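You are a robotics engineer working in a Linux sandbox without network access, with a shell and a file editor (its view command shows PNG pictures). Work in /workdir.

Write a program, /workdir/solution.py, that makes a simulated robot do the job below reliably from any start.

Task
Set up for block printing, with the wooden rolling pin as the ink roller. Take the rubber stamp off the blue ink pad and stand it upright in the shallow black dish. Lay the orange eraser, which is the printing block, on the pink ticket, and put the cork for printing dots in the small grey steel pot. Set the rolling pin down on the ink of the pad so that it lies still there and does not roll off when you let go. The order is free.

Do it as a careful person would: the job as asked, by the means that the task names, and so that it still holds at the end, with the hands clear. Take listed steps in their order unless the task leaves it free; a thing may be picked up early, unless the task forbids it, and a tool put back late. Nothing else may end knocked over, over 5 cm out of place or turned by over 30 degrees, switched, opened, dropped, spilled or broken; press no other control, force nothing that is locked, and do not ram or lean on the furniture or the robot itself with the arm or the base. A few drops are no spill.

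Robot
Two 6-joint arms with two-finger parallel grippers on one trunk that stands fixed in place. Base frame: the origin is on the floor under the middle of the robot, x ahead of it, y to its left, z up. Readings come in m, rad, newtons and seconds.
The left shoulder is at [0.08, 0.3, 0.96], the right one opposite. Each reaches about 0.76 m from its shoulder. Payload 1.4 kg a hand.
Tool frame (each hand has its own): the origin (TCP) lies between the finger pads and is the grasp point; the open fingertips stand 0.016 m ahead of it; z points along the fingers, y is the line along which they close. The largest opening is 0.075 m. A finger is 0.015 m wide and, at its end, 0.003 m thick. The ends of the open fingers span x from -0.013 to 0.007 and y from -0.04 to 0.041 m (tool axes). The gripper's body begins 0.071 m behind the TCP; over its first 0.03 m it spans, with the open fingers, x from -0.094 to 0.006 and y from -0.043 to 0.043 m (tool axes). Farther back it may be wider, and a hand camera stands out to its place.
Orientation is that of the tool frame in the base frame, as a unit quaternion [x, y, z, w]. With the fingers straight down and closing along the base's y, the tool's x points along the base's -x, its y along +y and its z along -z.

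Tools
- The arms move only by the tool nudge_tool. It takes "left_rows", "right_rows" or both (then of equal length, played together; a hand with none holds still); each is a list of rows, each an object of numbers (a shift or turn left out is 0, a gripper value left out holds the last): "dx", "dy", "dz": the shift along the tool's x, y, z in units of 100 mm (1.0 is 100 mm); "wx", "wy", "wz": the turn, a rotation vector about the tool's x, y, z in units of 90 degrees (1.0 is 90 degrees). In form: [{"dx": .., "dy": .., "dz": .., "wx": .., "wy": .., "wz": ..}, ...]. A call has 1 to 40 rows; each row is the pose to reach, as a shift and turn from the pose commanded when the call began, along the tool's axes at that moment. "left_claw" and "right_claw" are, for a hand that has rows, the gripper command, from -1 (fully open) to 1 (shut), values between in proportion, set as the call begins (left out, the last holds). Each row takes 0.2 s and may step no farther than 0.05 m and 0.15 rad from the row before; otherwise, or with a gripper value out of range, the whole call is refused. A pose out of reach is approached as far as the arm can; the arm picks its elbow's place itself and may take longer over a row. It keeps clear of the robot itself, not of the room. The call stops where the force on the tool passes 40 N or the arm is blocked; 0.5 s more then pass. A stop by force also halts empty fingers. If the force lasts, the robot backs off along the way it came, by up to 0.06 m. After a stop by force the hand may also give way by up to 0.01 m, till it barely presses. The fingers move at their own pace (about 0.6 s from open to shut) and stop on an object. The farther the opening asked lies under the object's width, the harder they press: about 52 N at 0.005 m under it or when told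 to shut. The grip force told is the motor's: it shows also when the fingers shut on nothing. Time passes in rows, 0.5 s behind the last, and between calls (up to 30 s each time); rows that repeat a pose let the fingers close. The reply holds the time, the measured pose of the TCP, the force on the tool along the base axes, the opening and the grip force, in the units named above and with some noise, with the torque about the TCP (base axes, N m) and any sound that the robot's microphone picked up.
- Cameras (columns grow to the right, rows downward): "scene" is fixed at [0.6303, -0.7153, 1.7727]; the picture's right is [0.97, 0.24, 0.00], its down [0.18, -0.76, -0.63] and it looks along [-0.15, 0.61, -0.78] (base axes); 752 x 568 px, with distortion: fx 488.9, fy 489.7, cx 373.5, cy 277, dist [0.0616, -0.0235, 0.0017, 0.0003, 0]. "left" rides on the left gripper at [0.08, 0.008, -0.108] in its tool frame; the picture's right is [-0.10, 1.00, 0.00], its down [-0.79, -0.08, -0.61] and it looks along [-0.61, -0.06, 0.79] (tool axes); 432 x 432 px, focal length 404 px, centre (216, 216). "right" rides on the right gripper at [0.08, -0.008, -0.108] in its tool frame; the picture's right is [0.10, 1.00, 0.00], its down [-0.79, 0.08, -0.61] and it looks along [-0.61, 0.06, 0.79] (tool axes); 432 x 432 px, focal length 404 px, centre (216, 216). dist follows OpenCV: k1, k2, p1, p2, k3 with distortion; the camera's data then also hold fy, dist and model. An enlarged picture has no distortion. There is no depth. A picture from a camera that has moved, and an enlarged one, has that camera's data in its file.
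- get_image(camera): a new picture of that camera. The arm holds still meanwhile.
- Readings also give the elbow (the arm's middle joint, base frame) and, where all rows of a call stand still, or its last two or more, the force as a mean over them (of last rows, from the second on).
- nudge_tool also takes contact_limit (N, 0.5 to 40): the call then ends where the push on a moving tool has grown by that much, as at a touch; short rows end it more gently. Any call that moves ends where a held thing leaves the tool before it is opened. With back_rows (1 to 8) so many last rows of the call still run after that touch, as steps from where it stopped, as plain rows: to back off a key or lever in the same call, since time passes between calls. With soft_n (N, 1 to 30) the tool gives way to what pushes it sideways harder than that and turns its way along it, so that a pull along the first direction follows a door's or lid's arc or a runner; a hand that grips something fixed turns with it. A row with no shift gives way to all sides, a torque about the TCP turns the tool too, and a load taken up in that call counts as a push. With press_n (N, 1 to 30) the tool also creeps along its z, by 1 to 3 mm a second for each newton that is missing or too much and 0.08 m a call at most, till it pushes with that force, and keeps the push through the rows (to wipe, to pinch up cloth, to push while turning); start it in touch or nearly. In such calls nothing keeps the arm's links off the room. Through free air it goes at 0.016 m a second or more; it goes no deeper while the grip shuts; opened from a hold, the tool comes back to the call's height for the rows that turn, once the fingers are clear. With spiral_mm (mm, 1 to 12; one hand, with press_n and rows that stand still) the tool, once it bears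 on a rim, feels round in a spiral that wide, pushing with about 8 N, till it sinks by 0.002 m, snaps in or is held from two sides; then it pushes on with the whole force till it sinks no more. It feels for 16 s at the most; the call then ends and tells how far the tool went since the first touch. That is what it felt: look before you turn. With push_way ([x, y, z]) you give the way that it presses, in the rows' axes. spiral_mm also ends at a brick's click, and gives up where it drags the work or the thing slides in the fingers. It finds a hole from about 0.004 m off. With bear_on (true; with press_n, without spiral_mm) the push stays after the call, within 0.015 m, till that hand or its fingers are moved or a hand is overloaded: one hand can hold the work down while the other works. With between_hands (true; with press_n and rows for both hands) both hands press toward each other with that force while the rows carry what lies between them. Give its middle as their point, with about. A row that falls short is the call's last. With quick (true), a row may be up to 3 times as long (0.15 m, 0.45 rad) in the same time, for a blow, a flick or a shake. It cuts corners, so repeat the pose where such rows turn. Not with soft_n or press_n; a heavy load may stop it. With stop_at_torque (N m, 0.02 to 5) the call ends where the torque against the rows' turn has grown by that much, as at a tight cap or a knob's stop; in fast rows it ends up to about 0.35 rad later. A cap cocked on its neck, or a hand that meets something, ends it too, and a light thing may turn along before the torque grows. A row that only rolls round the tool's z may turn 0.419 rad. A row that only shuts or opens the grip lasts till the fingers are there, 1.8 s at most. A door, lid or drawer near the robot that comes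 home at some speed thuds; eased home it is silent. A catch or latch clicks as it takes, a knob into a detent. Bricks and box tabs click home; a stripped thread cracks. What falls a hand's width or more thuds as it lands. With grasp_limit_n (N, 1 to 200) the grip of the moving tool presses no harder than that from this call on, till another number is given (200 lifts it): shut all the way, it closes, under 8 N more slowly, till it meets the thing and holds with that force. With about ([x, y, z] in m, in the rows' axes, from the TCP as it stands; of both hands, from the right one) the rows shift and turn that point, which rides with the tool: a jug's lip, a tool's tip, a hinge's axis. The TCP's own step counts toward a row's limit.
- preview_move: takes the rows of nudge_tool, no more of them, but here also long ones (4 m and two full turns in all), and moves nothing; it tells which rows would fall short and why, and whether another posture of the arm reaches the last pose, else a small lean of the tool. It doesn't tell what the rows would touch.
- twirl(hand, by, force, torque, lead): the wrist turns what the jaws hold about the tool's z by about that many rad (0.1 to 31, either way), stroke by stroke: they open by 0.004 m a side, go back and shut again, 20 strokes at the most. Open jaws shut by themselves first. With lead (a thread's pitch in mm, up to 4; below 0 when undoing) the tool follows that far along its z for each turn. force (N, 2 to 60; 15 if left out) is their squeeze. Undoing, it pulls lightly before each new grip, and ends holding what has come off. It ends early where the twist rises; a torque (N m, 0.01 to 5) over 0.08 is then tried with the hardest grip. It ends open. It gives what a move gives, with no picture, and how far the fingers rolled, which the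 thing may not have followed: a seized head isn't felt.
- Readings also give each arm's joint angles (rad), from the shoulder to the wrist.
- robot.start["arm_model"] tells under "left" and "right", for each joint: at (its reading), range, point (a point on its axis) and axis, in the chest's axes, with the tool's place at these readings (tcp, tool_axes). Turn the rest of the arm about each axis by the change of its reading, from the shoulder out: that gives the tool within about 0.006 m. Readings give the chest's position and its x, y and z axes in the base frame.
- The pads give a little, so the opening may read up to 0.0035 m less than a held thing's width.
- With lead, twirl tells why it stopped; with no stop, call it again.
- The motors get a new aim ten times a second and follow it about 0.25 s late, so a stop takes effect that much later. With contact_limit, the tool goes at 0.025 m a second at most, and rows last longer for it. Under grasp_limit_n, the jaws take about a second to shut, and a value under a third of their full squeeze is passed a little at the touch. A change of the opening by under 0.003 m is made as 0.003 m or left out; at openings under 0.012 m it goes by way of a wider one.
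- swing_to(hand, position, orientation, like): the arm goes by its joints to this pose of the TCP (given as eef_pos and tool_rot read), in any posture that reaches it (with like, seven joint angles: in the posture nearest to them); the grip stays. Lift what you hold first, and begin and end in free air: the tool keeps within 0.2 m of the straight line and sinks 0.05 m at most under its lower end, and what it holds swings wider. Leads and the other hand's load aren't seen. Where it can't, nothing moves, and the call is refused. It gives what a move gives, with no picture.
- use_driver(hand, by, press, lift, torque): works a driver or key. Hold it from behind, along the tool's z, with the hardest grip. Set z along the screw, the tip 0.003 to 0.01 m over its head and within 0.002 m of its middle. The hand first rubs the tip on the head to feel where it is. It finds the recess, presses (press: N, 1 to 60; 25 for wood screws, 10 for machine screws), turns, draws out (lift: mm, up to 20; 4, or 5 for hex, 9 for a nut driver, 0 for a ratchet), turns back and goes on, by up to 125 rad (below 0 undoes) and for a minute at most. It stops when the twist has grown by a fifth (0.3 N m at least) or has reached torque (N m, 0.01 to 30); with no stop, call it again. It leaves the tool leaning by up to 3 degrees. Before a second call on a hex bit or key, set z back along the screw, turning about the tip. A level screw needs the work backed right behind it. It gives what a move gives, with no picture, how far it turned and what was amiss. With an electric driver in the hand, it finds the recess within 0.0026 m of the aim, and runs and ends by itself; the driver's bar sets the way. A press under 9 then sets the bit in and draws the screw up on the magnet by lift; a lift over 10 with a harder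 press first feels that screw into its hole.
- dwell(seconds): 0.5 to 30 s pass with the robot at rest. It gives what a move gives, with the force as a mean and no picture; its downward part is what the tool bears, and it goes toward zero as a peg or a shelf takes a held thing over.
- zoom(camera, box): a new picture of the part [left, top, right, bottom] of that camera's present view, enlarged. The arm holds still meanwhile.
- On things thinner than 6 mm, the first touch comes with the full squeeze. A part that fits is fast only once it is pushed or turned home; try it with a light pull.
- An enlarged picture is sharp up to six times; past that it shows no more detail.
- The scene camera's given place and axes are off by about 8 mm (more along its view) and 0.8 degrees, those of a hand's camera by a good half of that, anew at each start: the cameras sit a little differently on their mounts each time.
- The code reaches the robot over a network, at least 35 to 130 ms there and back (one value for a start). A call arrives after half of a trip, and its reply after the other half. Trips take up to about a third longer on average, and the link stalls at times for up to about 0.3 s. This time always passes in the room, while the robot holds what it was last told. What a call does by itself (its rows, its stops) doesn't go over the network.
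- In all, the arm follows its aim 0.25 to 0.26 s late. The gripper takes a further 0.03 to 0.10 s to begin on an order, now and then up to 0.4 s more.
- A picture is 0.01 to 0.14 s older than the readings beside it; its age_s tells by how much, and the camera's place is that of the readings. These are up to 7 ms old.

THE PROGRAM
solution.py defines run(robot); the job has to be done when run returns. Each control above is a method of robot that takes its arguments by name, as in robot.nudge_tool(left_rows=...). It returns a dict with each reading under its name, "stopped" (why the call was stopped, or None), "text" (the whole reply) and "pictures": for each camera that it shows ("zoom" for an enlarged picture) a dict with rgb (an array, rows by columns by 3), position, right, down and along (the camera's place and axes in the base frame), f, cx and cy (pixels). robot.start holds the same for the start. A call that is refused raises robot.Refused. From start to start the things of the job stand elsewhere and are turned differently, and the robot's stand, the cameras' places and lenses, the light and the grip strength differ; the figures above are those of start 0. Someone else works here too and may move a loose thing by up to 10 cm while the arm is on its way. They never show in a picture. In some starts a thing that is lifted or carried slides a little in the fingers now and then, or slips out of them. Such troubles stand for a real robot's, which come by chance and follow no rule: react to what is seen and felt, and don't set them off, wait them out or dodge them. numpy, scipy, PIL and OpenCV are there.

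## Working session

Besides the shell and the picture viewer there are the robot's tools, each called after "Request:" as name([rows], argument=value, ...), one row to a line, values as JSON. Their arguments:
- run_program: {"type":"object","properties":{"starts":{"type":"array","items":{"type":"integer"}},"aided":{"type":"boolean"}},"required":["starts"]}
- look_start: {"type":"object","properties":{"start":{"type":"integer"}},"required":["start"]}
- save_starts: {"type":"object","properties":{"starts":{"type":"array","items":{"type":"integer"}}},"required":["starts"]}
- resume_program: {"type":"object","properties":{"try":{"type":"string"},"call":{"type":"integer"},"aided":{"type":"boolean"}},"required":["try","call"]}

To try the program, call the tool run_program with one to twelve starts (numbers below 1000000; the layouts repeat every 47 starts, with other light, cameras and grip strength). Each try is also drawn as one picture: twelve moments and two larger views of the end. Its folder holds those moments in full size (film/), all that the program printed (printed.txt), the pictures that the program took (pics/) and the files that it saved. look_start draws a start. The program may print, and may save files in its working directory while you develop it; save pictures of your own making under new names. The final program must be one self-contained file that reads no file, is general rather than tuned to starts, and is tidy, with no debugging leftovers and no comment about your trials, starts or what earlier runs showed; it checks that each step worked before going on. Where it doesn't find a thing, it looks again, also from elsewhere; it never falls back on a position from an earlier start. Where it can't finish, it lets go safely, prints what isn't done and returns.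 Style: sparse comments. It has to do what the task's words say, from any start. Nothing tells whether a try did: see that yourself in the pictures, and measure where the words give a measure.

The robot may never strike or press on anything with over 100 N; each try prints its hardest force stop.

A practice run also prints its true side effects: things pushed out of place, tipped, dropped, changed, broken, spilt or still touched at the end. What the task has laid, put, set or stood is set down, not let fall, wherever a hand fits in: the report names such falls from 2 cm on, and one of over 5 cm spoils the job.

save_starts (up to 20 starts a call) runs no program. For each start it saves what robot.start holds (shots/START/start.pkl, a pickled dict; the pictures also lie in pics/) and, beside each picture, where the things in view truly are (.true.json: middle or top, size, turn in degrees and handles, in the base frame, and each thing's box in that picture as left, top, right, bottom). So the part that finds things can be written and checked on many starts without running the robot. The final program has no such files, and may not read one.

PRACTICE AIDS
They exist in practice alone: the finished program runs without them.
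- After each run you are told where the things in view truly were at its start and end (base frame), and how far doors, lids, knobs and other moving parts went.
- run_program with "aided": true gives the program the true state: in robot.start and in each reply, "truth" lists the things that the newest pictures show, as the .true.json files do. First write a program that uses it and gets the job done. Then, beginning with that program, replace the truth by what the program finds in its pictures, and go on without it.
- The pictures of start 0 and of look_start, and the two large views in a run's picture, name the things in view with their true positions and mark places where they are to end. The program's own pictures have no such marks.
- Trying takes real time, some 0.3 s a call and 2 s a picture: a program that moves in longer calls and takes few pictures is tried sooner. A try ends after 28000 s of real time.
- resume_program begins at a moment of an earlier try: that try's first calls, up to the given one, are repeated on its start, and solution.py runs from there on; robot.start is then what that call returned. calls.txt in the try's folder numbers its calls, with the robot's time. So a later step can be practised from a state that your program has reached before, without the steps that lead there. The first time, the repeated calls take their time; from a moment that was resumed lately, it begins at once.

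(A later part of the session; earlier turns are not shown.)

```bash
cd /workdir; ls; wc -l src/*.py; cat dev/mk.sh; cat dev/hook.py; cat src/a_geom.py src/b_shapes.py
```

```text
__pycache__
dev
pics
runs
shots
solution.py
src
start0
tab.py
   96 src/a_geom.py
  205 src/b_shapes.py
  256 src/c_vision.py
   63 src/d_kin.py
  114 src/e_grain.py
  141 src/f_arm.py
  212 src/g_plan.py
  133 src/h_scene.py
  132 src/i_job.py
 1352 total
#!/bin/bash
# mk.sh [extra files]: development build
cd /workdir; cat src/*.py "$@" dev/hook.py > solution.py; python3 -m py_compile solution.py


import pickle as _pk, time as _tm
np.set_printoptions(linewidth=200,suppress=True,precision=1)
_R=[None];_LOG=[]
def _say(*a): _LOG.append(' '.join(map(str,(f"{_R[0].last['time']:.0f}s #{_R[0].n}",)+a)))
class Logged:
    def __init__(s,r): s._r=r;s.start=r.start;s.Refused=r.Refused;s.log=[('start',{},r.start)];s.last=r.start;s.n=0;s.truth={}
    def __getattr__(s,n):
        f=getattr(s._r,n)
        def g(**k):
            r=f(**k);s.log.append((n,k,r));s.n+=1
            if 'time' in r:s.last=r
            if r.get('stopped'):_say('STOPPED',r['stopped'])
            for t in r.get('truth',[]):s.truth[t['name']+('_top' if 'top' in t else '')]=t
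            return r
        return g
def _ang(R):
    lean=np.arcsin(R[2,1]);h=np.arctan2(-R[0,1],R[1,1]);M=about(EX,-lean)@about(UP,-h)@R@DOWN
    return f'h{h/DEG:.0f} l{lean/DEG:.0f} t{-np.arctan2(M[0,2],M[0,0])/DEG:.0f}'
def _wrap(cls,name,before=None,after=None):
    f=getattr(cls,name)
    def g(*a,**k):
        x=before(*a,**k) if before else None
        r=f(*a,**k)
        if after:after(r,x,*a,**k)
        return r
    setattr(cls,name,g)
def _draw(view,things):
    im=view.rgb[...,::-1].copy();im[view.mask==0]=im[view.mask==0]*.7+np.array([40,0,40])
    for t in things:
        P,N,W=t.outline(t.pose,view.pose.p);k=(W>0)&~hidden(P,view.pose.p,[(t,t.pose)])&(view.pose.local(P)[:,2]>.02)
        for u in view.project(P[k]): cv2.circle(im,(int(round(u[0])),int(round(u[1]))),1,(0,255,0),-1)
    return im
_J={};_judge=judge
def judge(thing,*a):
    r=_judge(thing,*a);_J.setdefault(thing.name,[]).append(r);return r
def _upd(r,x,s,views,*a,**k):
    _say('  see',' '.join(f"{n[:3]} {v[0].score:.2f}/{v[0].seen:.1f}"+(f">{max(z.score for z in v[1:]):.2f}" if v[1:] else '') for n,v in _J.items() if v[0].seen>0 or v[1:]),f'moved {r*1e3:.0f}','LOST '+str(m) if (m:=[n for n,t in s.things.items() if not t.pose]) else '');_J.clear()
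    ims=[_draw(v,s.placed()) for v in views];ims=[cv2.resize(i,(i.shape[1]*480//i.shape[0],480)) if i.shape[1]<1000 else i[60:620] for i in ims]
    cv2.imwrite(f'see{_R[0].n:03d}.jpg',np.hstack(ims))
_wrap(Scene,'update',None,_upd)
_reg=register
def register(chart,view,things,rough):
    p=view.pose;r=_reg(chart,view,things,rough);m=Pose([0,0,.135])
    if not rough or not r:_say('  reg',len(r[0]) if r else None,(p*m).twist_to(view.pose*m)*np.repeat([1e3,1/DEG],3))
    return r
_wrap(Scene,'calibrate',None,lambda r,x,s:_say('calibrated tips',[a.tip.p*1e3 for a in s.arms]))
_wrap(Job,'take',lambda s,a,t,m:_say('TAKE',t.name,a.side,f'{m.cost:.1f}',_ang(m.tool.R),m.tool.p*1e3,f'gap {m.gap*1e3:.0f}'),lambda r,x,s,a,t,m:_say('  lifted gap',a.gap,'hold',s.hold.p*1e3))
_wrap(Job,'descend',None,lambda r,x,s,a,h,t,stop:_say('  down',_ang(t.R),f'stop {stop*1e3:.0f} at',(a.tool(a.q).p-t.p)*1e3))
_wrap(Job,'press',None,lambda r,x,s,a,t:_say('  pressed at',(a.tool(a.q).p-t.p)*1e3,'aim',round((a.tool(a.target).p-t.p)[2]*1e3),'F',_R[0].last[a.side+'_ft_force']))
_wrap(Arm,'grip',lambda a,*k,**o:a.tool(a.q).p,lambda r,x,a,g,**o:_say(f'  grip {g*1e3:.0f} ->',a.gap*1e3,'shift',(a.tool(a.q).p-x)*1e3))
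_wrap(Job,'look',lambda s,a,t:s.hold,lambda r,x,s,a,t:s.scene.held and _say('  slid',x.twist_to(s.hold)*np.repeat([1e3,1/DEG],3)))
_print=print
def print(*a): _say('PRINT',*a);_print(*a)
_run=run
def run(robot):
    r=_R[0]=Logged(robot);t=_tm.time();c=_tm.process_time()
    try:_run(r)
    finally:
        _print('real',round(_tm.time()-t),'cpu',round(_tm.process_time()-c),'sim',r.last['time'],'calls',r.n);_pk.dump(r.log,open('log.pkl','wb'))
        open('trace.txt','w').write('\n'.join(_LOG)+'\n')
"""Sets up for block printing: stamp into the dish, cork into the pot, eraser onto the
ticket, rolling pin onto the ink pad.

The scene camera gives a map of the counter. Matching the wood grain in the hand
cameras' pictures to that map calibrates both arms and all cameras. The things are
found by fitting their outlines, and each grip and release is planned for reach and
clearance and checked by sight.
"""
from collections import namedtuple

import cv2
import numpy as np
from scipy.optimize import least_squares
from scipy.spatial.transform import Rotation

COUNTER = 0.91
SIDES = ("left", "right")
EX, EY, UP = np.eye(3)
DOWN = np.diag([-1.0, 1.0, -1.0])
OPEN = 0.075
DEG = np.pi / 180


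class Trouble(Exception):
    """A step did not work out; the things have to be looked at afresh."""


def turn(vector):
    return Rotation.from_rotvec(vector).as_matrix()


def about(axis, angle):
    return turn(np.multiply.outer(np.asarray(angle, float), axis))


def rotvec(matrix):
    return Rotation.from_matrix(matrix).as_rotvec()


def length(v):
    return np.linalg.norm(v, axis=-1)


def unit(v):
    return v / (length(v)[..., None] + 1e-12)


def wrap(angle):
    return (angle + np.pi) % (2 * np.pi) - np.pi


def grid(*axes):
    return np.stack(np.meshgrid(*axes, indexing="ij"), -1).reshape(-1, len(axes))


def span(limit, step):
    n = int(round(limit / step))
    return step * np.arange(-n, n + 1)


class Pose:
    """A rigid placement, or an array of them."""

    def __init__(self, p=(0, 0, 0), R=np.eye(3)):
        self.p, self.R = np.asarray(p, float), np.asarray(R, float)

    def __mul__(self, other):
        return Pose(self.p + (self.R @ other.p[..., None])[..., 0], self.R @ other.R)

    def __getitem__(self, i):
        return Pose(self.p[i], self.R[i])

    def inverse(self):
        R = np.swapaxes(self.R, -1, -2)
        return Pose(-(R @ self.p[..., None])[..., 0], R)

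    def apply(self, points):
        return self.p[..., None, :] + points @ np.swapaxes(self.R, -1, -2)

    def local(self, points):
        return (points - self.p) @ self.R

    def moved(self, twist):
        return Pose(self.p + twist[:3], turn(twist[3:]) @ self.R)

    def twist_to(self, other):
        return np.concatenate([other.p - self.p, rotvec(other.R @ np.swapaxes(self.R, -1, -2))], -1)

    def shifted(self, by):
        return Pose(self.p + by, self.R)

    @property
    def yaw(self):
        return np.arctan2(self.R[..., 1, 0], self.R[..., 0, 0])


class Prism:
    """A convex (y, z) polygon drawn out along x."""

    def __init__(self, polygon, half, step):
        a = np.array(polygon, float)
        d = np.roll(a, -1, 0) - a
        sides = np.c_[np.zeros(len(a)), unit(d[:, ::-1] * [1, -1])]
        self.normals = np.vstack([sides, EX, -EX])
        self.levels = np.r_[(sides[:, 1:] * a).sum(1), half, half]
        rows = []
        for i, corner in enumerate(a):
            edges = [(np.r_[-half, corner], 2 * half * EX, sides[i - 1])]
            edges += [(np.r_[s * half, corner], np.r_[0, d[i]], s * EX) for s in (-1, 1)]
            for start, run, face in edges:
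                n = max(1, int(length(run) / step))
                rows += [(start + run * (k + 0.5) / n, unit(run), sides[i], face) for k in range(n)]
        self.points, self.tangents, self.first, self.second = map(np.array, zip(*rows))
        self.skin = np.vstack([self.points] + [np.c_[np.full(len(a), x), a] for x in (-half, half)])

    def distance(self, points):
        return (points @ self.normals.T - self.levels).max(-1)

    def outline(self, eye):
        ray = unit(eye[..., None, :] - self.points)
        a, b = (ray * self.first).sum(-1), (ray * self.second).sum(-1)
        weight = (np.maximum(a, b) > 0.03) * np.where(np.minimum(a, b) < 0.1, 1.0, 0.4)
        return np.broadcast_to(self.points, ray.shape), np.cross(ray, self.tangents), weight


def box(half_x, y0, y1, z0, z1, step):
    return Prism([(y0, z0), (y1, z0), (y1, z1), (y0, z1)], half_x, step)


class Lathe:
    """A (radius, height) profile in mm, turned about an axis."""

    CELL, MARGIN = 0.0005, 0.06

    def __init__(self, profile, axis, step, flanks, rings):
        profile = np.array(profile) / 1000
        self.axis, self.u, self.v = axis, EY, np.cross(axis, EY)
        self.low = profile[:, 1].min() - self.MARGIN
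        cells = (profile - [0, self.low]) / self.CELL
        size = (cells.max(0) + self.MARGIN / self.CELL).astype(int)
        solid = cv2.fillPoly(np.zeros(size[::-1], np.uint8), [np.round(cells).astype(np.int32)], 1)
        depth = lambda m: cv2.distanceTransform(m, cv2.DIST_L2, cv2.DIST_MASK_PRECISE)
        self.table = (depth(1 - solid) - np.maximum(depth(solid) - 1, 0)) * self.CELL
        rows = []
        for i in flanks:
            run = profile[i + 1] - profile[i]
            n = max(1, int(length(run) / step))
            rows += [np.r_[profile[i] + run * (k + 0.5) / n, unit(run[::-1] * [1, -1])] for k in range(n)]
        self.flank = np.array(rows).T
        rows = []
        for i in rings:
            n = max(6, int(2 * np.pi * profile[i, 0] / step))
            rows += [(*profile[i], 2 * np.pi * k / n) for k in range(n)]
        r, h, angle = np.array(rows).reshape(-1, 3).T
        self.ring, self.tangents = self.place(r, h, angle), self.place(1.0, 0.0, angle + np.pi / 2)
        r, h = np.vstack([profile, self.flank[:2].T]).T
        self.skin = self.place(r, h, np.arange(12)[:, None] * 30 * DEG).reshape(-1, 3)

    def place(self, r, h, angle):
        parts = r * np.cos(angle), r * np.sin(angle), h + 0 * angle
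        return np.stack(parts, -1) @ np.array([self.u, self.v, self.axis])

    def distance(self, points):
        r, h = np.hypot(points @ self.u, points @ self.v), points @ self.axis - self.low
        rows, columns = self.table.shape
        return self.table[np.clip(h / self.CELL + 0.5, 0, rows - 1).astype(int),
                          np.minimum(r / self.CELL + 0.5, columns - 1).astype(int)]

    def outline(self, eye):
        r, h, nr, nh = self.flank
        a, b, c = ((eye @ e)[..., None] for e in (self.u, self.v, self.axis))
        cosine = (nr * r + nh * (h - c)) / (nr * np.hypot(a, b) + 1e-9)
        angles = [np.arctan2(b, a) + s * np.arccos(np.clip(cosine, -1, 1)) for s in (-1, 1)]
        ray = unit(eye[..., None, :] - self.ring)
        points = [self.place(r, h, t) for t in angles] + [np.broadcast_to(self.ring, ray.shape)]
        normals = [self.place(nr, nh, t) for t in angles] + [np.cross(ray, self.tangents)]
        weights = [1.0 * (abs(cosine) < 1)] * 2 + [np.ones(ray.shape[:-1])]
        return np.concatenate(points, -2), np.concatenate(normals, -2), np.concatenate(weights, -1)


class Wire:
    """A line of edges, through corners in mm, with no body."""

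    def __init__(self, corners, step):
        corners = np.array(corners) / 1000
        rows = []
        for start, run in zip(corners, np.diff(corners, axis=0)):
            n = max(1, int(length(run) / step))
            rows += [(start + run * (k + 0.5) / n, unit(run)) for k in range(n)]
        self.skin, self.tangents = map(np.array, zip(*rows))

    def distance(self, points):
        return np.ones(points.shape[:-1])

    def outline(self, eye):
        return self.skin, np.cross(unit(eye - self.skin), self.tangents), np.ones(len(self.skin))


class Thing:
    """A known shape with its colours, its ways of resting and, once found, its pose."""

    def __init__(self, name, parts, paint, period, rests=None):
        self.name, self.parts, self.period = name, parts, period
        self.paint = [(colour, weight, np.array(points) / 1000) for colour, weight, points in paint]
        self.skin = np.vstack([part.skin for part in parts])
        self.radius = length(self.skin).max()
        self.rests = [Pose(-UP * (self.skin @ R.T)[:, 2].min(), R) for R in rests or [np.eye(3)]]
        self.pose, self.score = None, 0.0

    def distance(self, points, pose=None):
        local = (pose or self.pose).local(points)
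        return np.minimum.reduce([part.distance(local) for part in self.parts])

    def apart(self, pose):
        """How far the thing's surface lies from where it would be in another pose."""
        return max(self.distance(pose.apply(self.skin)).max(), length(pose.p - self.pose.p))

    def outline(self, pose, eye):
        """Points on the edges seen from the eye, the edges' normals, and weights."""
        local = (pose.inverse() * Pose(eye)).p
        points, normals, weights = zip(*(part.outline(local) for part in self.parts))
        normals = np.concatenate(normals, -2) @ np.swapaxes(pose.R, -1, -2)
        return pose.apply(np.concatenate(points, -2)), normals, np.concatenate(weights, -1)


def circle(radius, z, count=8):
    angle = 2 * np.pi * np.arange(count) / count
    return np.c_[radius * np.cos(angle), radius * np.sin(angle), np.full(count, z)]


def make_things():
    knob = [(0, 20), (7.8, 20), (7, 31), (8.5, 39), (11.5, 47), (14.3, 55), (15.5, 62), (14.6, 68),
            (11.8, 73), (7, 76.8), (0, 78)]
    half_pin = [(0, 210), (8, 210), (12.8, 194), (12.8, 158), (9.5, 134), (9.5, 130), (24.5, 130), (27.5, 127)]
    pin = [(r, -h) for r, h in half_pin] + half_pin[::-1]
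    dish = [(0, 0), (54, 0), (72, 27), (75, 28), (75, 31.5), (71, 32), (52, 7), (0, 7)]
    pot = [(0, 0), (34, 0), (37.5, 4), (38, 60), (40, 61), (40, 64), (35.3, 65), (35, 3), (0, 3)]
    hexagon = circle(0.011, 0, 6)[:, :2]
    things = [
        Thing("ticket", [box(0.0635, -0.038, 0.038, 0, 0.0012, 0.01)],
              [("pink", 1, grid([-57, 0, 57], [-32, 0, 32], [1]))], np.pi),
        Thing("pad", [box(0.055, -0.036, 0.036, 0, 0.0155, 0.01), box(0.055, 0.037, 0.108, 0, 0.006, 0.01)],
              [("blue", 0.6, grid([-42, -20, 20, 42], [-23, 23], [14])),
               ("dark", 0.4, grid([-45, 0, 45], [55, 98], [3]))], 2 * np.pi),
        Thing("dish", [Lathe(dish, UP, 0.012, [1], [4])],
              [("dark", 1, np.vstack([circle(68, 30, 12), circle(35, 25)])),
               ("dark", -0.5, circle(100, 15, 12))], 0),
        Thing("pot", [Lathe(pot, UP, 0.007, [2], [5, 6])],
              [("grey", 1, np.vstack([circle(36, 65), circle(18, 65, 4)])),
               ("grey", -0.5, circle(52, 65))], 0),
        Thing("pin", [Lathe(pin, EX, 0.012, [1, 2, 3, 7, 11, 12, 13], [7, 8])],
              [("wood", 0.6, grid([-190, -110, -55, 0, 55, 110, 190], [0], [0])),
               ("tan", 0.4, grid([-100, -50, 0, 50, 100], [-15, 15], [0])),
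               ("tan", -0.3, grid([-100, -50, 0, 50, 100], [-55, 55], [0]))], np.pi),
        Thing("stamp", [box(0.031, -0.016, 0.016, 0.002, 0.020, 0.006), Lathe(knob, UP, 0.003, range(1, 10), [])],
              [("wood", 0.6, [(0, 0, 62), (0, 0, 35), (-22, 0, 18), (22, 0, 18)]),
               ("tan", 0.4, [(0, 0, 66), (0, 0, 50), (-22, 0, 18), (22, 0, 18)])], np.pi),
        Thing("eraser", [box(0.031, -0.011, 0.011, -0.006, 0.006, 0.004)],
              [("orange", 0.7, grid([-25, -12, 2], [-6, 6], [6])),
               ("grey", 0.3, grid([16, 25], [-6, 6], [6]))], 2 * np.pi),
        Thing("cork", [Prism(hexagon, 0.02, 0.004)],
              [("tan", 1, grid([-15, 0, 15], [-5, 5], [0])),
               ("tan", -0.6, np.vstack([grid([-12, 12], [-24, 24], [0]), grid([-33, 33], [0], [0])]))], np.pi,
              [np.eye(3), about(EX, 30 * DEG)]),
    ]
    return {thing.name: thing for thing in things}


FINGER_EDGE = np.array([(-33, 38.7, -13), (-14, 37.65, 8), (-6, 37.5, 16), (5.7, 37.25, 16), (6.3, 39.9, 15.7),
                        (10.4, 42.3, -16), (12.2, 46.25, -30)])
FINGER_PLATE = np.array([(6.5, 16, 2.5), (-6, 16, 2.5), (-21, 0, 3.5), (-47, -28, 9), (-100, -57, 18),
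                         (17, -60, 18), (12.2, -30, 9), (10.4, -16, 5)]) / 1000  # x, z, thickness


def finger_corners(gap, side):
    x, z, thick = FINGER_PLATE.T
    return np.vstack([np.c_[x, side * (gap / 2 + share * thick), z] for share in (0, 1)])


def hand_balls():
    """Balls that fill the shut hand: centres, radii, and how each moves as the fingers open."""
    finger = [(5.3, 14.8, 1.2), (-5, 14.8, 1.2), (6, 7, 1.6), (-12, 8, 1.6), (7, -1, 1.8), (-19, 0, 1.8),
              (7.5, -9, 2.2), (-26, -7, 2.2), (8, -16, 2.5), (-33, -15, 3), (8, -24, 3.6), (-39, -22, 3.6),
              (8, -32, 4.6), (-45, -30, 4.6), (-12, -14, 2.5), (-18, -30, 4.6), (8, -44, 6.5), (-62, -42, 6.5),
              (-28, -45, 6.5), (8, -58, 9), (-88, -58, 9), (-40, -60, 9)]
    balls = [(x, side * r, z, r, side * 500) for x, z, r in finger for side in (-1, 1)]
    balls += [(x, y, -86, 17, 0) for x in (-79, -44, -9) for y in (-34, 0, 34)]
    balls += [(-44, 0, z, 36, 0) for z in (-120, -155, -190)]
    balls += [(x, 0, -120, r, 0) for x, r in ((10, 10), (35, 10), (60, 10), (89, 21))]
    balls = np.array(balls) / 1000
    return balls[:, :3], balls[:, 3], balls[:, 4:] * EY


BALLS, RADII, SPREAD = hand_balls()
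IN_FINGER = SPREAD[:, 1] != 0


def hand_points(tools, gap):
    return tools.apply(BALLS + SPREAD * np.asarray(gap)[..., None, None])
```

```bash
cd /workdir; cat src/c_vision.py src/d_kin.py
```

```text
Sighting = namedtuple("Sighting", "score seen pose")


def blur(image, sigma):
    return cv2.GaussianBlur(image, (0, 0), sigma)


def ramp(value, start, end):
    return np.clip((value - start) / (end - start), 0, 1)


def sample(image, uv, how=cv2.INTER_LINEAR):
    flat = uv.reshape(-1, 2).astype(np.float32)
    padded = np.resize(flat, (len(flat) // 1024 + 1, 1024, 2))
    values = cv2.remap(image, padded, None, how).reshape(-1, *image.shape[2:])
    return values[:len(flat)].reshape(uv.shape[:-1] + image.shape[2:])


def contrast(change):
    return np.sqrt(change ** 2 @ np.float32([1, 2.5, 2.5]))


class View:
    """A picture with its camera's pose, and a mask of the pixels that show the room."""

    def __init__(self, rgb, pose, focal, centre):
        self.rgb, self.pose, self.focal, self.centre = rgb, pose, focal, np.array(centre)
        self.mask = np.pad(np.ones(np.subtract(rgb.shape[:2], 6), np.uint8), 3)
        r, g, b = np.moveaxis(np.log(blur(rgb.astype(np.float32), 0.6) + 6), -1, 0)
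        self.tones = np.dstack([(r + g + b) / 3, r - g, g - b])
        self.maps = {}

    @classmethod
    def of(cls, picture):
        axes = np.array([picture[key] for key in ("right", "down", "along")]).T
        pose = Pose(picture["position"], Rotation.from_matrix(axes).as_matrix())
        return cls(picture["rgb"], pose, picture["f"], (picture["cx"] - 0.5, picture["cy"] - 0.5))

    def project(self, points, pose=None):
        d = (pose or self.pose).local(points)
        return np.clip(self.centre + self.focal * d[..., :2] / np.maximum(d[..., 2:], 1e-3), -2e4, 2e4)

    def rays(self, uv):
        return np.concatenate([(uv - self.centre) / self.focal, np.ones_like(uv[..., :1])], -1)

    def shows(self, uv):
        return sample(self.mask, uv, cv2.INTER_NEAREST) > 0

    def hide(self, points, margin, mask=None):
        """Masks what lies within a margin (m) of the points' hull."""
        points = points[self.pose.local(points)[:, 2] > 0.02]
        if len(points):
            mask = self.mask if mask is None else mask
            hull = cv2.convexHull(self.project(points).astype(np.int32))
            cv2.fillConvexPoly(mask, hull, 0)
            cv2.polylines(mask, [hull], True, 0, int(2 * margin * self.focal / length(points - self.pose.p).mean()) + 1)

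    def coarseness(self):
        """The length of each pixel on the counter."""
        rays = self.rays(np.dstack(np.indices(self.mask.shape)[::-1]))
        dip = np.maximum(-unit(rays) @ self.pose.R[2], 1e-3)
        return (self.pose.p[2] - COUNTER) / self.focal / dip ** 2

    def across(self, normals):
        return unit((normals @ self.pose.R)[..., :2])

    def wood_tone(self):
        a, b = self.tones[::4, ::4, 1], self.tones[::4, ::4, 2]
        wood = (self.mask[::4, ::4] > 0) & (a > 0.05) & (a < 0.5) & (b > 0.15) & (b < 0.7)
        return np.median(self.tones[::4, ::4][wood], 0) if wood.any() else np.float32([4.7, 0.2, 0.32])

    def colour(self, name):
        """How well each pixel has the colour, judged against the counter's wood."""
        if name not in self.maps:
            light, a, b = np.moveaxis(blur(self.tones, 1.5) - self.wood_tone(), -1, 0)
            grey = ramp(a + b, -0.2, -0.33) * ramp(a + b, -1.0, -0.8) * ramp(a, 0.02, -0.05)
            wood = ramp(abs(a), 0.25, 0.15) * ramp(b, -0.2, -0.12) * ramp(b, 0.6, 0.45)
            self.maps.update(
                grey=grey, wood=wood, dark=grey * ramp(light, 0, -0.35),
                tan=wood * ramp(b - np.maximum(1.2 * a, -0.03), 0, 0.16),
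                pink=ramp(a, 0.02, 0.1) * ramp(b, -0.2, -0.35) * ramp(a, 0.7, 0.55),
                blue=ramp(a + b, -0.85, -1.1), orange=ramp(a, 0.18, 0.3) * ramp(b, 0.25, 0.45))
        return self.maps[name]

    def ridges(self):
        """Edge strength in eight directions, spread by a few pixels."""
        if "ridges" not in self.maps:
            dv, du = np.gradient(blur(self.tones, 1.0), axis=(0, 1))
            whole = np.hypot(contrast(du), contrast(dv))
            layers = []
            for angle in np.arange(8, dtype=np.float32) * np.pi / 8:
                part = contrast(du * np.cos(angle) + dv * np.sin(angle))
                strength = part ** 2 / (part ** 2 + 0.03 ** 2) * (part / (whole + 1e-6)) ** 6
                layers.append(cv2.dilate(blur(strength, 1.0), np.ones((5, 5))))
            self.maps["ridges"] = np.dstack(layers)
        return self.maps["ridges"]


def on_counter(pose, rays):
    d = rays @ pose.R.T
    return pose.p + d * (COUNTER - pose.p[2]) / np.minimum(d[..., 2:], -1e-3)


MAP_CELL, MAP_CORNER, MAP_SIZE = 0.001, np.array([0.26, -0.72, COUNTER]), (1440, 720)


def flatten(view, image):
    """An image of the view laid onto the counter's plane: rows go along x, columns along y."""
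    lens = np.c_[view.focal * np.eye(3, 2), np.r_[view.centre, 1]]
    plane = np.c_[EY * MAP_CELL, EX * MAP_CELL, MAP_CORNER - view.pose.p]
    return cv2.warpPerspective(image, lens @ view.pose.R.T @ plane, MAP_SIZE,
                               flags=cv2.INTER_LINEAR | cv2.WARP_INVERSE_MAP)


def mosaic(tiles):
    """Joins scene pictures into the one that their camera would take straight down."""
    total, weights = 0, 1e-6
    for tile in tiles:
        inside = np.minimum(cv2.distanceTransform(tile.mask, cv2.DIST_L2, 3), 40)
        weight = flatten(tile, np.float32(inside * (MAP_CELL / tile.coarseness()) ** 2))
        total, weights = total + flatten(tile, tile.rgb) * weight[..., None], weights + weight
    eye = tiles[0].pose.p
    pose = Pose(eye, np.array([EY, EX, -UP]).T)
    view = View((total / weights[..., None]).astype(np.uint8), pose, (eye[2] - COUNTER) / MAP_CELL,
                (eye - MAP_CORNER)[1::-1] / MAP_CELL)
    view.mask = cv2.erode((weights > 1e-3).astype(np.uint8), np.ones((5, 5)))
    return view


def hidden(points, eye, solids):
    """Which points lie behind or in any of the (thing, pose) pairs."""
    way = eye - points
    steps = np.r_[0.002:0.03:0.002, 0.03:0.2:0.005]
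    path = points[:, None] + unit(way)[:, None] * np.minimum(steps, length(way)[:, None])[..., None]
    behind = np.zeros(len(points), bool)
    for thing, pose in solids:
        if length(path[::4, ::4] - pose.p).min() < thing.radius + 0.04:
            behind |= thing.distance(path, pose).min(1) < -0.0007
    return behind


def edge_profiles(view, uv, normal, pixel, reach, spread):
    """Edge quality (0 to 1) along each normal, in steps of `pixel` pixels."""
    along = normal[:, ::-1] * [1, -1]
    offsets = np.arange(-reach - 1, reach + 2)[:, None, None] * normal[:, None, None]
    offsets = offsets + np.linspace(-2, 2, 5)[:, None] * along[:, None, None]
    tones = sample(view.tones, uv[:, None, None] + pixel * offsets).mean(2)
    strength = contrast(tones[:, 2:] - tones[:, :-2]).astype(np.float32)
    peak = cv2.dilate(strength, np.ones((1, 5))) + 1e-6
    quality = peak ** 2 / (peak ** 2 + 0.075 ** 2) * (strength / peak) ** 2
    return cv2.dilate(quality, np.ones((1, 2 * spread + 1)))


def fit(thing, pose, views, freedoms, others=(), rounds=3):
    """Moves the pose within the freedoms (twists) to where the outline meets the pictures' edges.

    Returns the pose, the mean edge quality and how much of an outline was in sight in all views.
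    """
    freedoms = np.array(freedoms, float)
    lever = thing.radius * 0.8
    sizes = length(freedoms[:, :3]) + lever * length(freedoms[:, 3:])
    limit = 12000 ** (1 / len(sizes)) / 2
    score = seen = 0.0
    for left in range(rounds, 0, -1):
        cell = max(sizes.max() / limit, 0.0003)
        counts = np.maximum(np.round(sizes / cell), 1)
        trials = grid(*(span(1, 1 / n) for n in counts)).astype(np.float32)
        total, weight, seen = np.zeros(len(trials)), 0.0, 0.0
        for view in views:
            points, normals, weights = thing.outline(pose, view.pose.p)
            keep = (weights > 0) & (points[:, 2] > COUNTER - 0.01) & ~hidden(points, view.pose.p, [(thing, pose)])
            whole = weights[keep].sum()
            keep &= view.shows(view.project(points)) & ~hidden(points, view.pose.p, others)
            if keep.sum() < 4:
                continue
            points, normal, weights = points[keep], view.across(normals[keep]), weights[keep]
            uv = view.project(points)
            scale = view.focal / length(pose.p - view.pose.p)
            pixel = max(1.0, scale * min(max(cell, 0.0004), 0.001))
            moves = [view.project(points + 0.01 * (f[:3] + np.cross(f[3:], points - pose.p))) - uv for f in freedoms]
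            shifts = trials @ np.float32((np.array(moves) * normal).sum(-1) * 100 / pixel)
            reach = int(abs(shifts).max()) + 2
            quality = edge_profiles(view, uv, normal, pixel, reach, int(0.6 * cell * scale / pixel))
            rows = np.broadcast_to(np.arange(len(uv), dtype=np.float32), shifts.shape)
            total += cv2.remap(quality, shifts + reach, np.ascontiguousarray(rows), cv2.INTER_LINEAR) @ weights
            weight, seen = weight + weights.sum(), seen + weights.sum() / whole
        if weight == 0:
            return pose, 0.0, 0.0
        best = np.argmax(total / weight - 0.01 * (trials ** 2).sum(1))
        pose, score = pose.moved(trials[best] @ freedoms), total[best] / weight
        shrink = np.minimum(2.0 / counts, 0.7)
        freedoms, sizes = freedoms * shrink[:, None], sizes * shrink
    return pose, score, seen


def sliding(thing, shift):
    twists = [np.r_[EX * shift, 0, 0, 0], np.r_[EY * shift, 0, 0, 0], np.r_[0, 0, 0, UP * shift / thing.radius]]
    return twists if thing.period else twists[:2]


def judge(thing, pose, views, freedoms, others):
    """Fits the thing near a pose and scores its edges and colours there."""
    pose, edges, seen = fit(thing, pose, views, freedoms, others)
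    paint = 0
    for colour, weight, points in thing.paint:
        points, values = pose.apply(points), []
        for view in views:
            uv = view.project(points)
            solids = others + [(thing, pose)] * (weight < 0)
            values += list(sample(view.colour(colour), uv)[view.shows(uv) & ~hidden(points, view.pose.p, solids)])
        paint += weight * np.mean(values or [0.5])
    return Sighting((paint + 1.5 * edges) / 2.5, seen, pose)


def paint_score(thing, poses, view):
    score = 0
    for colour, weight, points in thing.paint:
        uv = view.project(poses.apply(points))
        shown = view.shows(uv)
        score = score + weight * (sample(view.colour(colour), uv) * shown).sum(-1) / np.maximum(
            shown.sum(-1), 0.5 * len(points))
    return score


def candidates(thing, view, spots, rests, others, count=6):
    """The likeliest poses of the thing at any of the spots, best first."""
    colour, _, points = thing.paint[0]
    uv = view.project(spots + UP * rests[0].apply(points)[:, 2].mean())
    size = min(int(length(points).max() * view.focal / np.median(length(spots - view.pose.p))), 200)
    spots = spots[view.shows(uv) & (sample(cv2.blur(view.colour(colour), (size, size)), uv) > 0.1)]
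    step = min(0.007 / thing.radius, 12 * DEG)
    found, ridges = [], view.ridges()
    for rest in rests:
        for yaw in np.arange(0, thing.period or step, step) if len(spots) else []:
            turned = Pose(R=about(UP, yaw)) * rest
            poses = Pose(spots + turned.p, np.broadcast_to(turned.R, (len(spots), 3, 3)))
            paint = paint_score(thing, Pose(poses.p, turned.R), view)
            top = np.argsort(-paint)[:150]
            points, normals, weights = thing.outline(poses[top], view.pose.p)
            uv, normal = view.project(points), view.across(normals)
            u, v = np.moveaxis(uv.astype(int), -1, 0)
            layer = np.round(np.arctan2(normal[..., 1], normal[..., 0]) * 8 / np.pi).astype(int) % 8
            edges = ridges[v.clip(0, ridges.shape[0] - 1), u.clip(0, ridges.shape[1] - 1), layer]
            scores = paint[top] + 1.5 * (np.where(view.shows(uv), edges, 0.2) * weights).sum(-1) / weights.sum(-1)
            found += [(scores[i], poses[top[i]]) for i in np.argsort(-scores)[:25]]
    results = []
    for _, pose in sorted(found, key=lambda item: -item[0])[:400]:
        if any(length(pose.p - old.p) < 0.012 and np.trace(pose.R.T @ old.R) > 2.8 for old in results):
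            continue
        if all(other.distance(pose.apply(thing.skin), at).min() > -0.005 for other, at in others):
            results.append(pose)
        if len(results) == count:
            break
    return results


class Linkage:
    """One arm's kinematics, from the robot's own model."""

    JOINTS = [0, 1, 3, 4, 5, 6]

    def __init__(self, model, chest):
        pick = lambda key: np.array(model[key], float)[self.JOINTS]
        self.at, self.range, self.axes = pick("at"), pick("range"), unit(pick("axis"))
        self.points = pick("point") + chest
        axes = Rotation.from_matrix(np.array(model["tool_axes"]).T).as_matrix()
        self.tool = Pose(np.array(model["tcp"]) + chest, axes)
        base, shoulder, elbow, wrist, swivel, roll = self.points
        centre = roll + self.axes[5] * ((swivel - roll) @ self.axes[5])
        self.centre = self.tool.local(centre)
        self.offset = length((shoulder - base)[:2])
        self.links = length(np.diff([shoulder, elbow, wrist, centre], axis=0))
        self.zero, self.signs = np.zeros(6), np.ones(6)
        angles = self.solve(self.tool)[0]
        signs = [np.sign(self.solve(self.forward(self.at + 0.05 * e))[0] - angles) @ e
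                 for e in np.eye(6)]
        self.signs = np.array(signs)
        self.zero = self.at - self.signs * angles

    def frames(self, q):
        pose, frames = Pose(), []
        for point, axis, angle in zip(self.points, self.axes, np.moveaxis(q - self.at, -1, 0)):
            R = about(axis, angle)
            pose = pose * Pose(point - R @ point, R)
            frames.append(pose)
        return frames

    def forward(self, q):
        return self.frames(q)[-1] * self.tool

    def hinges(self, q):
        frames = self.frames(q)
        points = np.stack([f.p + f.R @ p for f, p in zip(frames, self.points)], -2)
        return points, np.stack([f.R @ a for f, a in zip(frames, self.axes)], -2)

    def jacobian(self, q, point):
        points, axes = self.hinges(q)
        return np.hstack([np.cross(axes, point - points), axes]).T

    def solve(self, pose):
        """Joint angles for tool poses, and by how much each lies within reach (m)."""
        upper, fore, wrist = self.links
        centre = pose.p + pose.R @ self.centre - self.points[0]
        swing = np.arctan2(centre[..., 1], centre[..., 0])
        R = about(UP, -swing) @ pose.R
        x, z = R[..., 0], R[..., 2]
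        pitch = np.arctan2(z[..., 0], -z[..., 2])
        swivel = np.arcsin(np.clip(z[..., 1], -1, 1))
        back = np.stack([-np.cos(pitch), 0 * pitch, -np.sin(pitch)], -1)
        roll = np.arctan2((np.cross(back, x) * z).sum(-1), (back * x).sum(-1))
        out = length(centre[..., :2]) - self.offset - wrist * np.sin(pitch)
        up = centre[..., 2] + self.points[0, 2] - self.points[1, 2] + wrist * np.cos(pitch)
        reach = np.hypot(out, up)
        bend = np.arccos(np.clip((reach ** 2 - upper ** 2 - fore ** 2) / (2 * upper * fore), -1, 1))
        lean = np.arctan2(out, up) - np.arctan2(fore * np.sin(bend), upper + fore * np.cos(bend))
        angles = np.stack([swing, lean, bend, np.pi - pitch - lean - bend, swivel, roll], -1)
        return self.zero + self.signs * angles, upper + fore - reach
```

```bash
cd /workdir; cat src/e_grain.py src/f_arm.py
```

```text
def grain(view, things):
    """The wood's fine pattern laid onto the map, and where it shows."""
    coarseness = view.coarseness()
    wood = np.uint8(view.mask * (view.colour("wood") > 0.8) * (coarseness < 0.004))
    for thing in things:
        view.hide(thing.pose.apply(thing.skin), 0.004, wood)
    light = blur(view.tones[..., 0], np.clip(0.4 * MAP_CELL / np.median(coarseness), 0.3, 1.2))
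    weight = cv2.erode(np.float32(flatten(view, 255 * wood) > 250), np.ones((3, 3)))
    mean = lambda image, sigma: blur(image * weight, sigma) / (blur(weight, sigma) + 1e-4)
    light = flatten(view, light)
    fine = mean(light, 1) - mean(light, 4)
    return np.clip(fine / np.sqrt(mean(fine ** 2, 10) + 1e-5), -2.5, 2.5) * weight, weight


def grain_matches(chart, view, things, half, reach, step):
    """Rays of the view, the points of the chart that look the same, and how alike they are."""
    pattern, weight = grain(view, things)
    filled = cv2.blur(weight, (2 * half + 1,) * 2)
    wide, rows = half + reach, []
    for i, j in wide + step * np.argwhere(filled[wide:-wide:step, wide:-wide:step] > 0.7):
        patch = pattern[i - half:i + half + 1, j - half:j + half + 1]
        likeness = cv2.matchTemplate(chart[i - wide:i + wide + 1, j - wide:j + wide + 1], patch, cv2.TM_CCORR)
        a, b = np.unravel_index(likeness.argmax(), likeness.shape)
        if not (0 < a < 2 * reach and 0 < b < 2 * reach):
            continue
        n = likeness[a - 1:a + 2, b - 1:b + 2]
        skew = (n[2, 0] + n[0, 2] - n[0, 0] - n[2, 2]) / 4
        curve = np.array([[2 * n[1, 1] - n[2, 1] - n[0, 1], skew], [skew, 2 * n[1, 1] - n[1, 2] - n[1, 0]]])
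        if np.linalg.det(curve) > 0:
            peak = np.clip(np.linalg.solve(curve, [n[2, 1] - n[0, 1], n[1, 2] - n[1, 0]]) / 2, -1, 1)
            rows.append((i, j, 0, i + a - reach + peak[0], j + b - reach + peak[1], 0, n[1, 1] / patch.size))
    rows = np.array(rows).reshape(-1, 7)
    rays = unit(view.pose.local(MAP_CORNER + MAP_CELL * rows[:, :3]))
    return rays, MAP_CORNER + MAP_CELL * rows[:, 3:6], rows[:, 6]


def misfit(pose, rays, points):
    """Distances on the counter, in units of a match's accuracy across and along the grain."""
    return (on_counter(pose, rays) - points)[:, :2] / [0.0004, 0.0009]


def consensus(pose, rays, points):
    """The turn of the camera that most matches agree on, and which these are."""
    a, b = rays @ pose.R.T, unit(points - pose.p)
    pairs = np.random.default_rng(0).integers(len(a), size=(6000, 2))
    first, second = (a[pairs].prod(1).sum(-1), b[pairs].prod(1).sum(-1))
    pairs = pairs[(abs(np.arccos(first.clip(-1, 1)) - np.arccos(second.clip(-1, 1))) < 0.025) & (first < 0.995)]

    def triad(v):
        u, w = unit(v[:, 0] + v[:, 1]), unit(v[:, 0] - v[:, 1])
        return np.stack([u, w, np.cross(u, w)], -1)

    turns = np.vstack([triad(b[pairs[:1500]]) @ triad(a[pairs[:1500]]).transpose(0, 2, 1), [np.eye(3)]])
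    agree = np.array([length(a @ R.T - b) < 0.018 for R in turns[np.trace(turns, 0, 1, 2) > 2.95]])
    best = agree.sum(1).argmax()
    return Pose(pose.p, turns[np.trace(turns, 0, 1, 2) > 2.95][best] @ pose.R), agree[best]


def register(chart, view, things, rough):
    """Corrects the view's pose by the wood's grain; returns the matches, or None if they are too few."""
    given = view.pose
    doubt = np.repeat([0.03, 0.2] if rough else [0.0015, 0.005], 3)
    stages = [(16, 55, 12, 5), (12, 12, 12, 4), (12, 6, 12, 2)] if rough else [(12, 10, 8, 3)]
    for half, reach, step, scale in stages + [(10, 3, 10 if rough else 7, 1)]:
        rays, points, likeness = grain_matches(chart, view, things, half, reach, step)
        keep = likeness > 0.25
        if reach > 20 and len(rays) > 10:
            view.pose, keep = consensus(view.pose, rays, points)
        if keep.sum() < 8:
            break
        rays, points = rays[keep], points[keep]

        def residuals(x):
            gaps = misfit(given.moved(x), rays, points).ravel() / scale
            return np.r_[np.sign(gaps) * np.sqrt(np.log1p(gaps ** 2)), 2 * x / doubt]

        view.pose = given.moved(least_squares(residuals, given.twist_to(view.pose), x_scale=0.01, max_nfev=30).x)
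        good = length(misfit(view.pose, rays, points)) < 2.5
        if scale == 1 and good.sum() > max(40 if rough else 25, 0.4 * len(likeness)):
            return rays[good], points[good]
    view.pose = given
    return None


def adjust(scene, arms, shots):
    """Fits the arms' errors to their shots (arm, angles, view, matches); returns the scene camera's twist."""
    terms = []
    for arm, q, view, (rays, points) in shots:
        some = np.linspace(0, len(rays) - 1, 60).astype(int)
        rays, points = rays[some], points[some]
        here = misfit(view.pose, rays, points)
        slope = np.array([(misfit(view.pose.moved(1e-5 * e), rays, points) - here).ravel() for e in np.eye(6)]).T / 1e-5
        modes, gains, _ = np.linalg.svd(slope * np.repeat([0.0006, 0.002], 3), full_matrices=False)
        whiten = np.eye(len(modes)) - modes * (1 - 1 / np.hypot(1, gains)) @ modes.T
        terms.append((view.pose, rays, scene.local(points), slope, whiten))
    doubt = np.concatenate([np.repeat([0.02, 0.014], 3)] + [Arm.DOUBT] * len(arms))

    def residuals(x):
        rows = [x]
        for arm, errors in zip(arms, (x * doubt)[6:].reshape(len(arms), -1)):
            arm.errors = errors
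            own = [i for i, shot in enumerate(shots) if shot[0] is arm]
            cameras = arm.camera(np.array([shots[i][1] for i in own]))
            for n, i in enumerate(own):
                pose, rays, scene_rays, slope, whiten = terms[i]
                gaps = misfit(pose, rays, on_counter(scene.moved((x * doubt)[:6]), scene_rays)).ravel()
                rows.append(whiten @ (gaps + slope @ pose.twist_to(cameras[n])))
        return np.concatenate(rows)

    x = least_squares(residuals, np.zeros(len(doubt)), max_nfev=12).x
    residuals(x)
    return x[:6] * doubt[:6]


class Arm:
    """One arm: its readings, their errors, and its moves. Poses here are true ones."""

    # Spread of the errors: joint offsets, joint sag per lever, twist of the base, twist of the camera.
    DOUBT = np.r_[[0.015] * 3, [0.04] * 3, [0.02] * 6, [0.001] * 3, 0.004, 0.02, 0, [0.0045] * 3, [0.008] * 3]
    # How far friction holds each joint behind its command.
    LAG = np.array([0.1, 0.4, 0.12, 0.12, 0.22, 0.2]) * DEG

    def __init__(self, robot, side):
        self.robot, self.side = robot, side
        self.linkage = Linkage(robot.start["arm_model"][side], np.array(robot.start["chest position"]))
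        self.errors, self.tip, self.drift = np.zeros(len(self.DOUBT)), Pose(), Pose()
        self.read(robot.start)
        self.mount = self.reading.inverse() * View.of(robot.start["pictures"][side]).pose
        self.command, self.target = self.reading, self.q
        self.bias, self.heading = np.zeros(6), np.zeros(6)

    def read(self, reply):
        value = lambda name: reply[f"{self.side}_{name}"]
        self.reading = Pose(value("eef_pos"), Rotation.from_quat(value("tool_rot")).as_matrix())
        self.q, self.gap = self.linkage.solve(self.reading)[0], value("finger_gap")

    def deviation(self, q):
        points, axes = self.linkage.hinges(q)
        hand = self.linkage.forward(q).apply(np.array([(-0.03, 0, -0.1)]))
        levers = (np.cross(UP, hand - points) * axes).sum(-1)
        return self.errors[:6] + self.errors[6:12] * levers

    def base(self):
        foot = Pose(self.linkage.points[0])
        return foot.moved(self.errors[12:18]) * foot.inverse()

    def flange(self, q):
        return self.base() * self.linkage.forward(q + self.deviation(q))

    def camera(self, q):
        return self.flange(q) * self.mount.moved(self.errors[18:])

    def tool(self, q):
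        return self.drift * self.flange(q) * self.tip

    def reach(self, pose):
        """How far within reach tool poses are (m)."""
        q, slack = self.linkage.solve((self.drift * self.base()).inverse() * pose * self.tip.inverse())
        q = q - self.errors[:6]
        room = np.minimum(q - self.linkage.range[:, 0], self.linkage.range[:, 1] - q).min(-1)
        return np.minimum(slack, 0.1 * room)

    def joints(self, pose):
        q = self.linkage.solve((self.drift * self.base()).inverse() * pose * self.tip.inverse())[0]
        return q - self.deviation(q - self.errors[:6])

    def picture(self, picture):
        """The angles at which the hand's picture was taken, and the picture with the hand masked."""
        view = View.of(picture)
        q = self.linkage.solve(view.pose * self.mount.inverse())[0]
        view.pose = self.camera(q)
        view.mask[340:] = 0
        for side in (-1, 1):
            view.hide((self.flange(q) * self.tip).apply(finger_corners(self.gap, side)), 0.001 if self.errors.any() else 0.004)
        return q, view

    def hide_in(self, view):
        tool, hinges = self.tool(self.q), self.linkage.hinges(self.q)[0]
        for side in (-1, 1):
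            view.hide(tool.apply(finger_corners(self.gap, side)), 0.003)
        for first, last, margin in ((0, 9, 0.022), (9, 12, 0.04), (12, 15, 0.012), (15, 16, 0.025)):
            view.hide(tool.apply(BALLS[~IN_FINGER][first:last]), margin)
        for i, margin in enumerate((0.06, 0.06, 0.08, 0.05, 0.05)):
            view.hide(hinges[i:i + 2], margin)

    def find_fingers(self, pictures):
        """Places the open fingers by their outline in the hand's pictures."""
        stand = Pose(2 * UP)
        views = [View.of(picture) for picture in pictures]
        for view in views:
            view.pose = stand * self.mount.moved(self.errors[18:])
        fingers = Thing("fingers", [Wire(FINGER_EDGE * [1, side, 1], 0.003) for side in (-1, 1)], [], 0)
        pose, score, _ = fit(fingers, stand, views, np.diag([0.006] * 3 + [0, 0, 0.03])[[0, 1, 2, 5]], rounds=4)
        self.tip = pose.shifted(-stand.p)
        return score

    def swing(self, q):
        """Goes by the joints; the commanded pose is known again afterwards."""
        self.command, self.target = self.linkage.forward(q), q
        self.read(self.robot.swing_to(hand=self.side, position=self.command.p.tolist(), like=np.insert(q, 2, 0).tolist(),
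                                      orientation=Rotation.from_matrix(self.command.R).as_quat().tolist()))
        self.bias, self.heading = np.zeros(6), np.clip((q - self.q) / self.LAG, -1, 1)

    def play(self, poses, **options):
        for first in range(0, len(poses.p), 24):
            part = poses[first:first + 24]
            steps = self.command.inverse() * part
            rows = [dict(zip(("dx", "dy", "dz", "wx", "wy", "wz"), row))
                    for row in np.hstack([steps.p / 0.1, rotvec(steps.R) / (90 * DEG)]).tolist()]
            reply = self.robot.nudge_tool(**{f"{self.side}_rows": rows}, **options)
            self.read(reply)
            self.command = part[-1]
            if reply["stopped"]:
                self.swing(self.q)
                raise Trouble(f"the {self.side} arm was stopped: {reply['stopped']}")

    def follow(self, waypoints, pace):
        """Goes through joint angles at a pace in m a row, leading each joint by its lag, and eases in."""
        path = np.vstack([self.q, waypoints])
        path = np.vstack([np.linspace(a, b, 8, endpoint=False) for a, b in zip(path, path[1:])] + [path[-1]])
        poses = self.linkage.forward(path)
        twists = poses[:-1].twist_to(poses[1:])
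        way = np.r_[0, np.cumsum(np.maximum(length(twists[:, :3]), 0.3 * length(twists[:, 3:])) + 1e-9)]
        marks = [way[-1]]
        while (step := min(pace, 0.001 + 0.6 * (way[-1] - marks[0]), 0.002 + 0.5 * marks[0])) < marks[0]:
            marks.insert(0, marks[0] - step)
        rows = np.array([np.interp(marks, way, column) for column in path.T]).T
        aims = []
        for before, q in zip(np.vstack([self.q, rows]), rows):
            self.heading = np.clip(self.heading + (q - before) / (0.1 * DEG), -1, 1)
            aims.append(q + self.bias + self.LAG * self.heading)
        self.target = path[-1]
        self.play(self.linkage.forward(np.array(aims)))

    def line(self, pose, pace=0.006):
        start = self.tool(self.q)
        twist = start.twist_to(pose)
        count = int(length(twist[:3]) / 0.01) + 1
        self.follow([self.joints(start.moved(twist * (k + 1) / count)) for k in range(count)], pace)

    def settle(self, pose, tolerance, tries=5):
        """Goes straight to the pose, learning what the arm falls short by; returns the error left."""
        for _ in range(tries):
            self.line(pose)
            self.bias = np.clip(self.bias + 0.85 * (self.target - self.q), -2.5 * DEG, 2.5 * DEG)
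            error = self.tool(self.q).p - pose.p
            if length(error) < tolerance:
                break
        return error

    def grip(self, gap, **options):
        options[f"{self.side}_claw"] = float(np.clip(1 - 2 * gap / OPEN, -1, 1))
        self.play(Pose([self.command.p] * 3, [self.command.R] * 3), **options)
```

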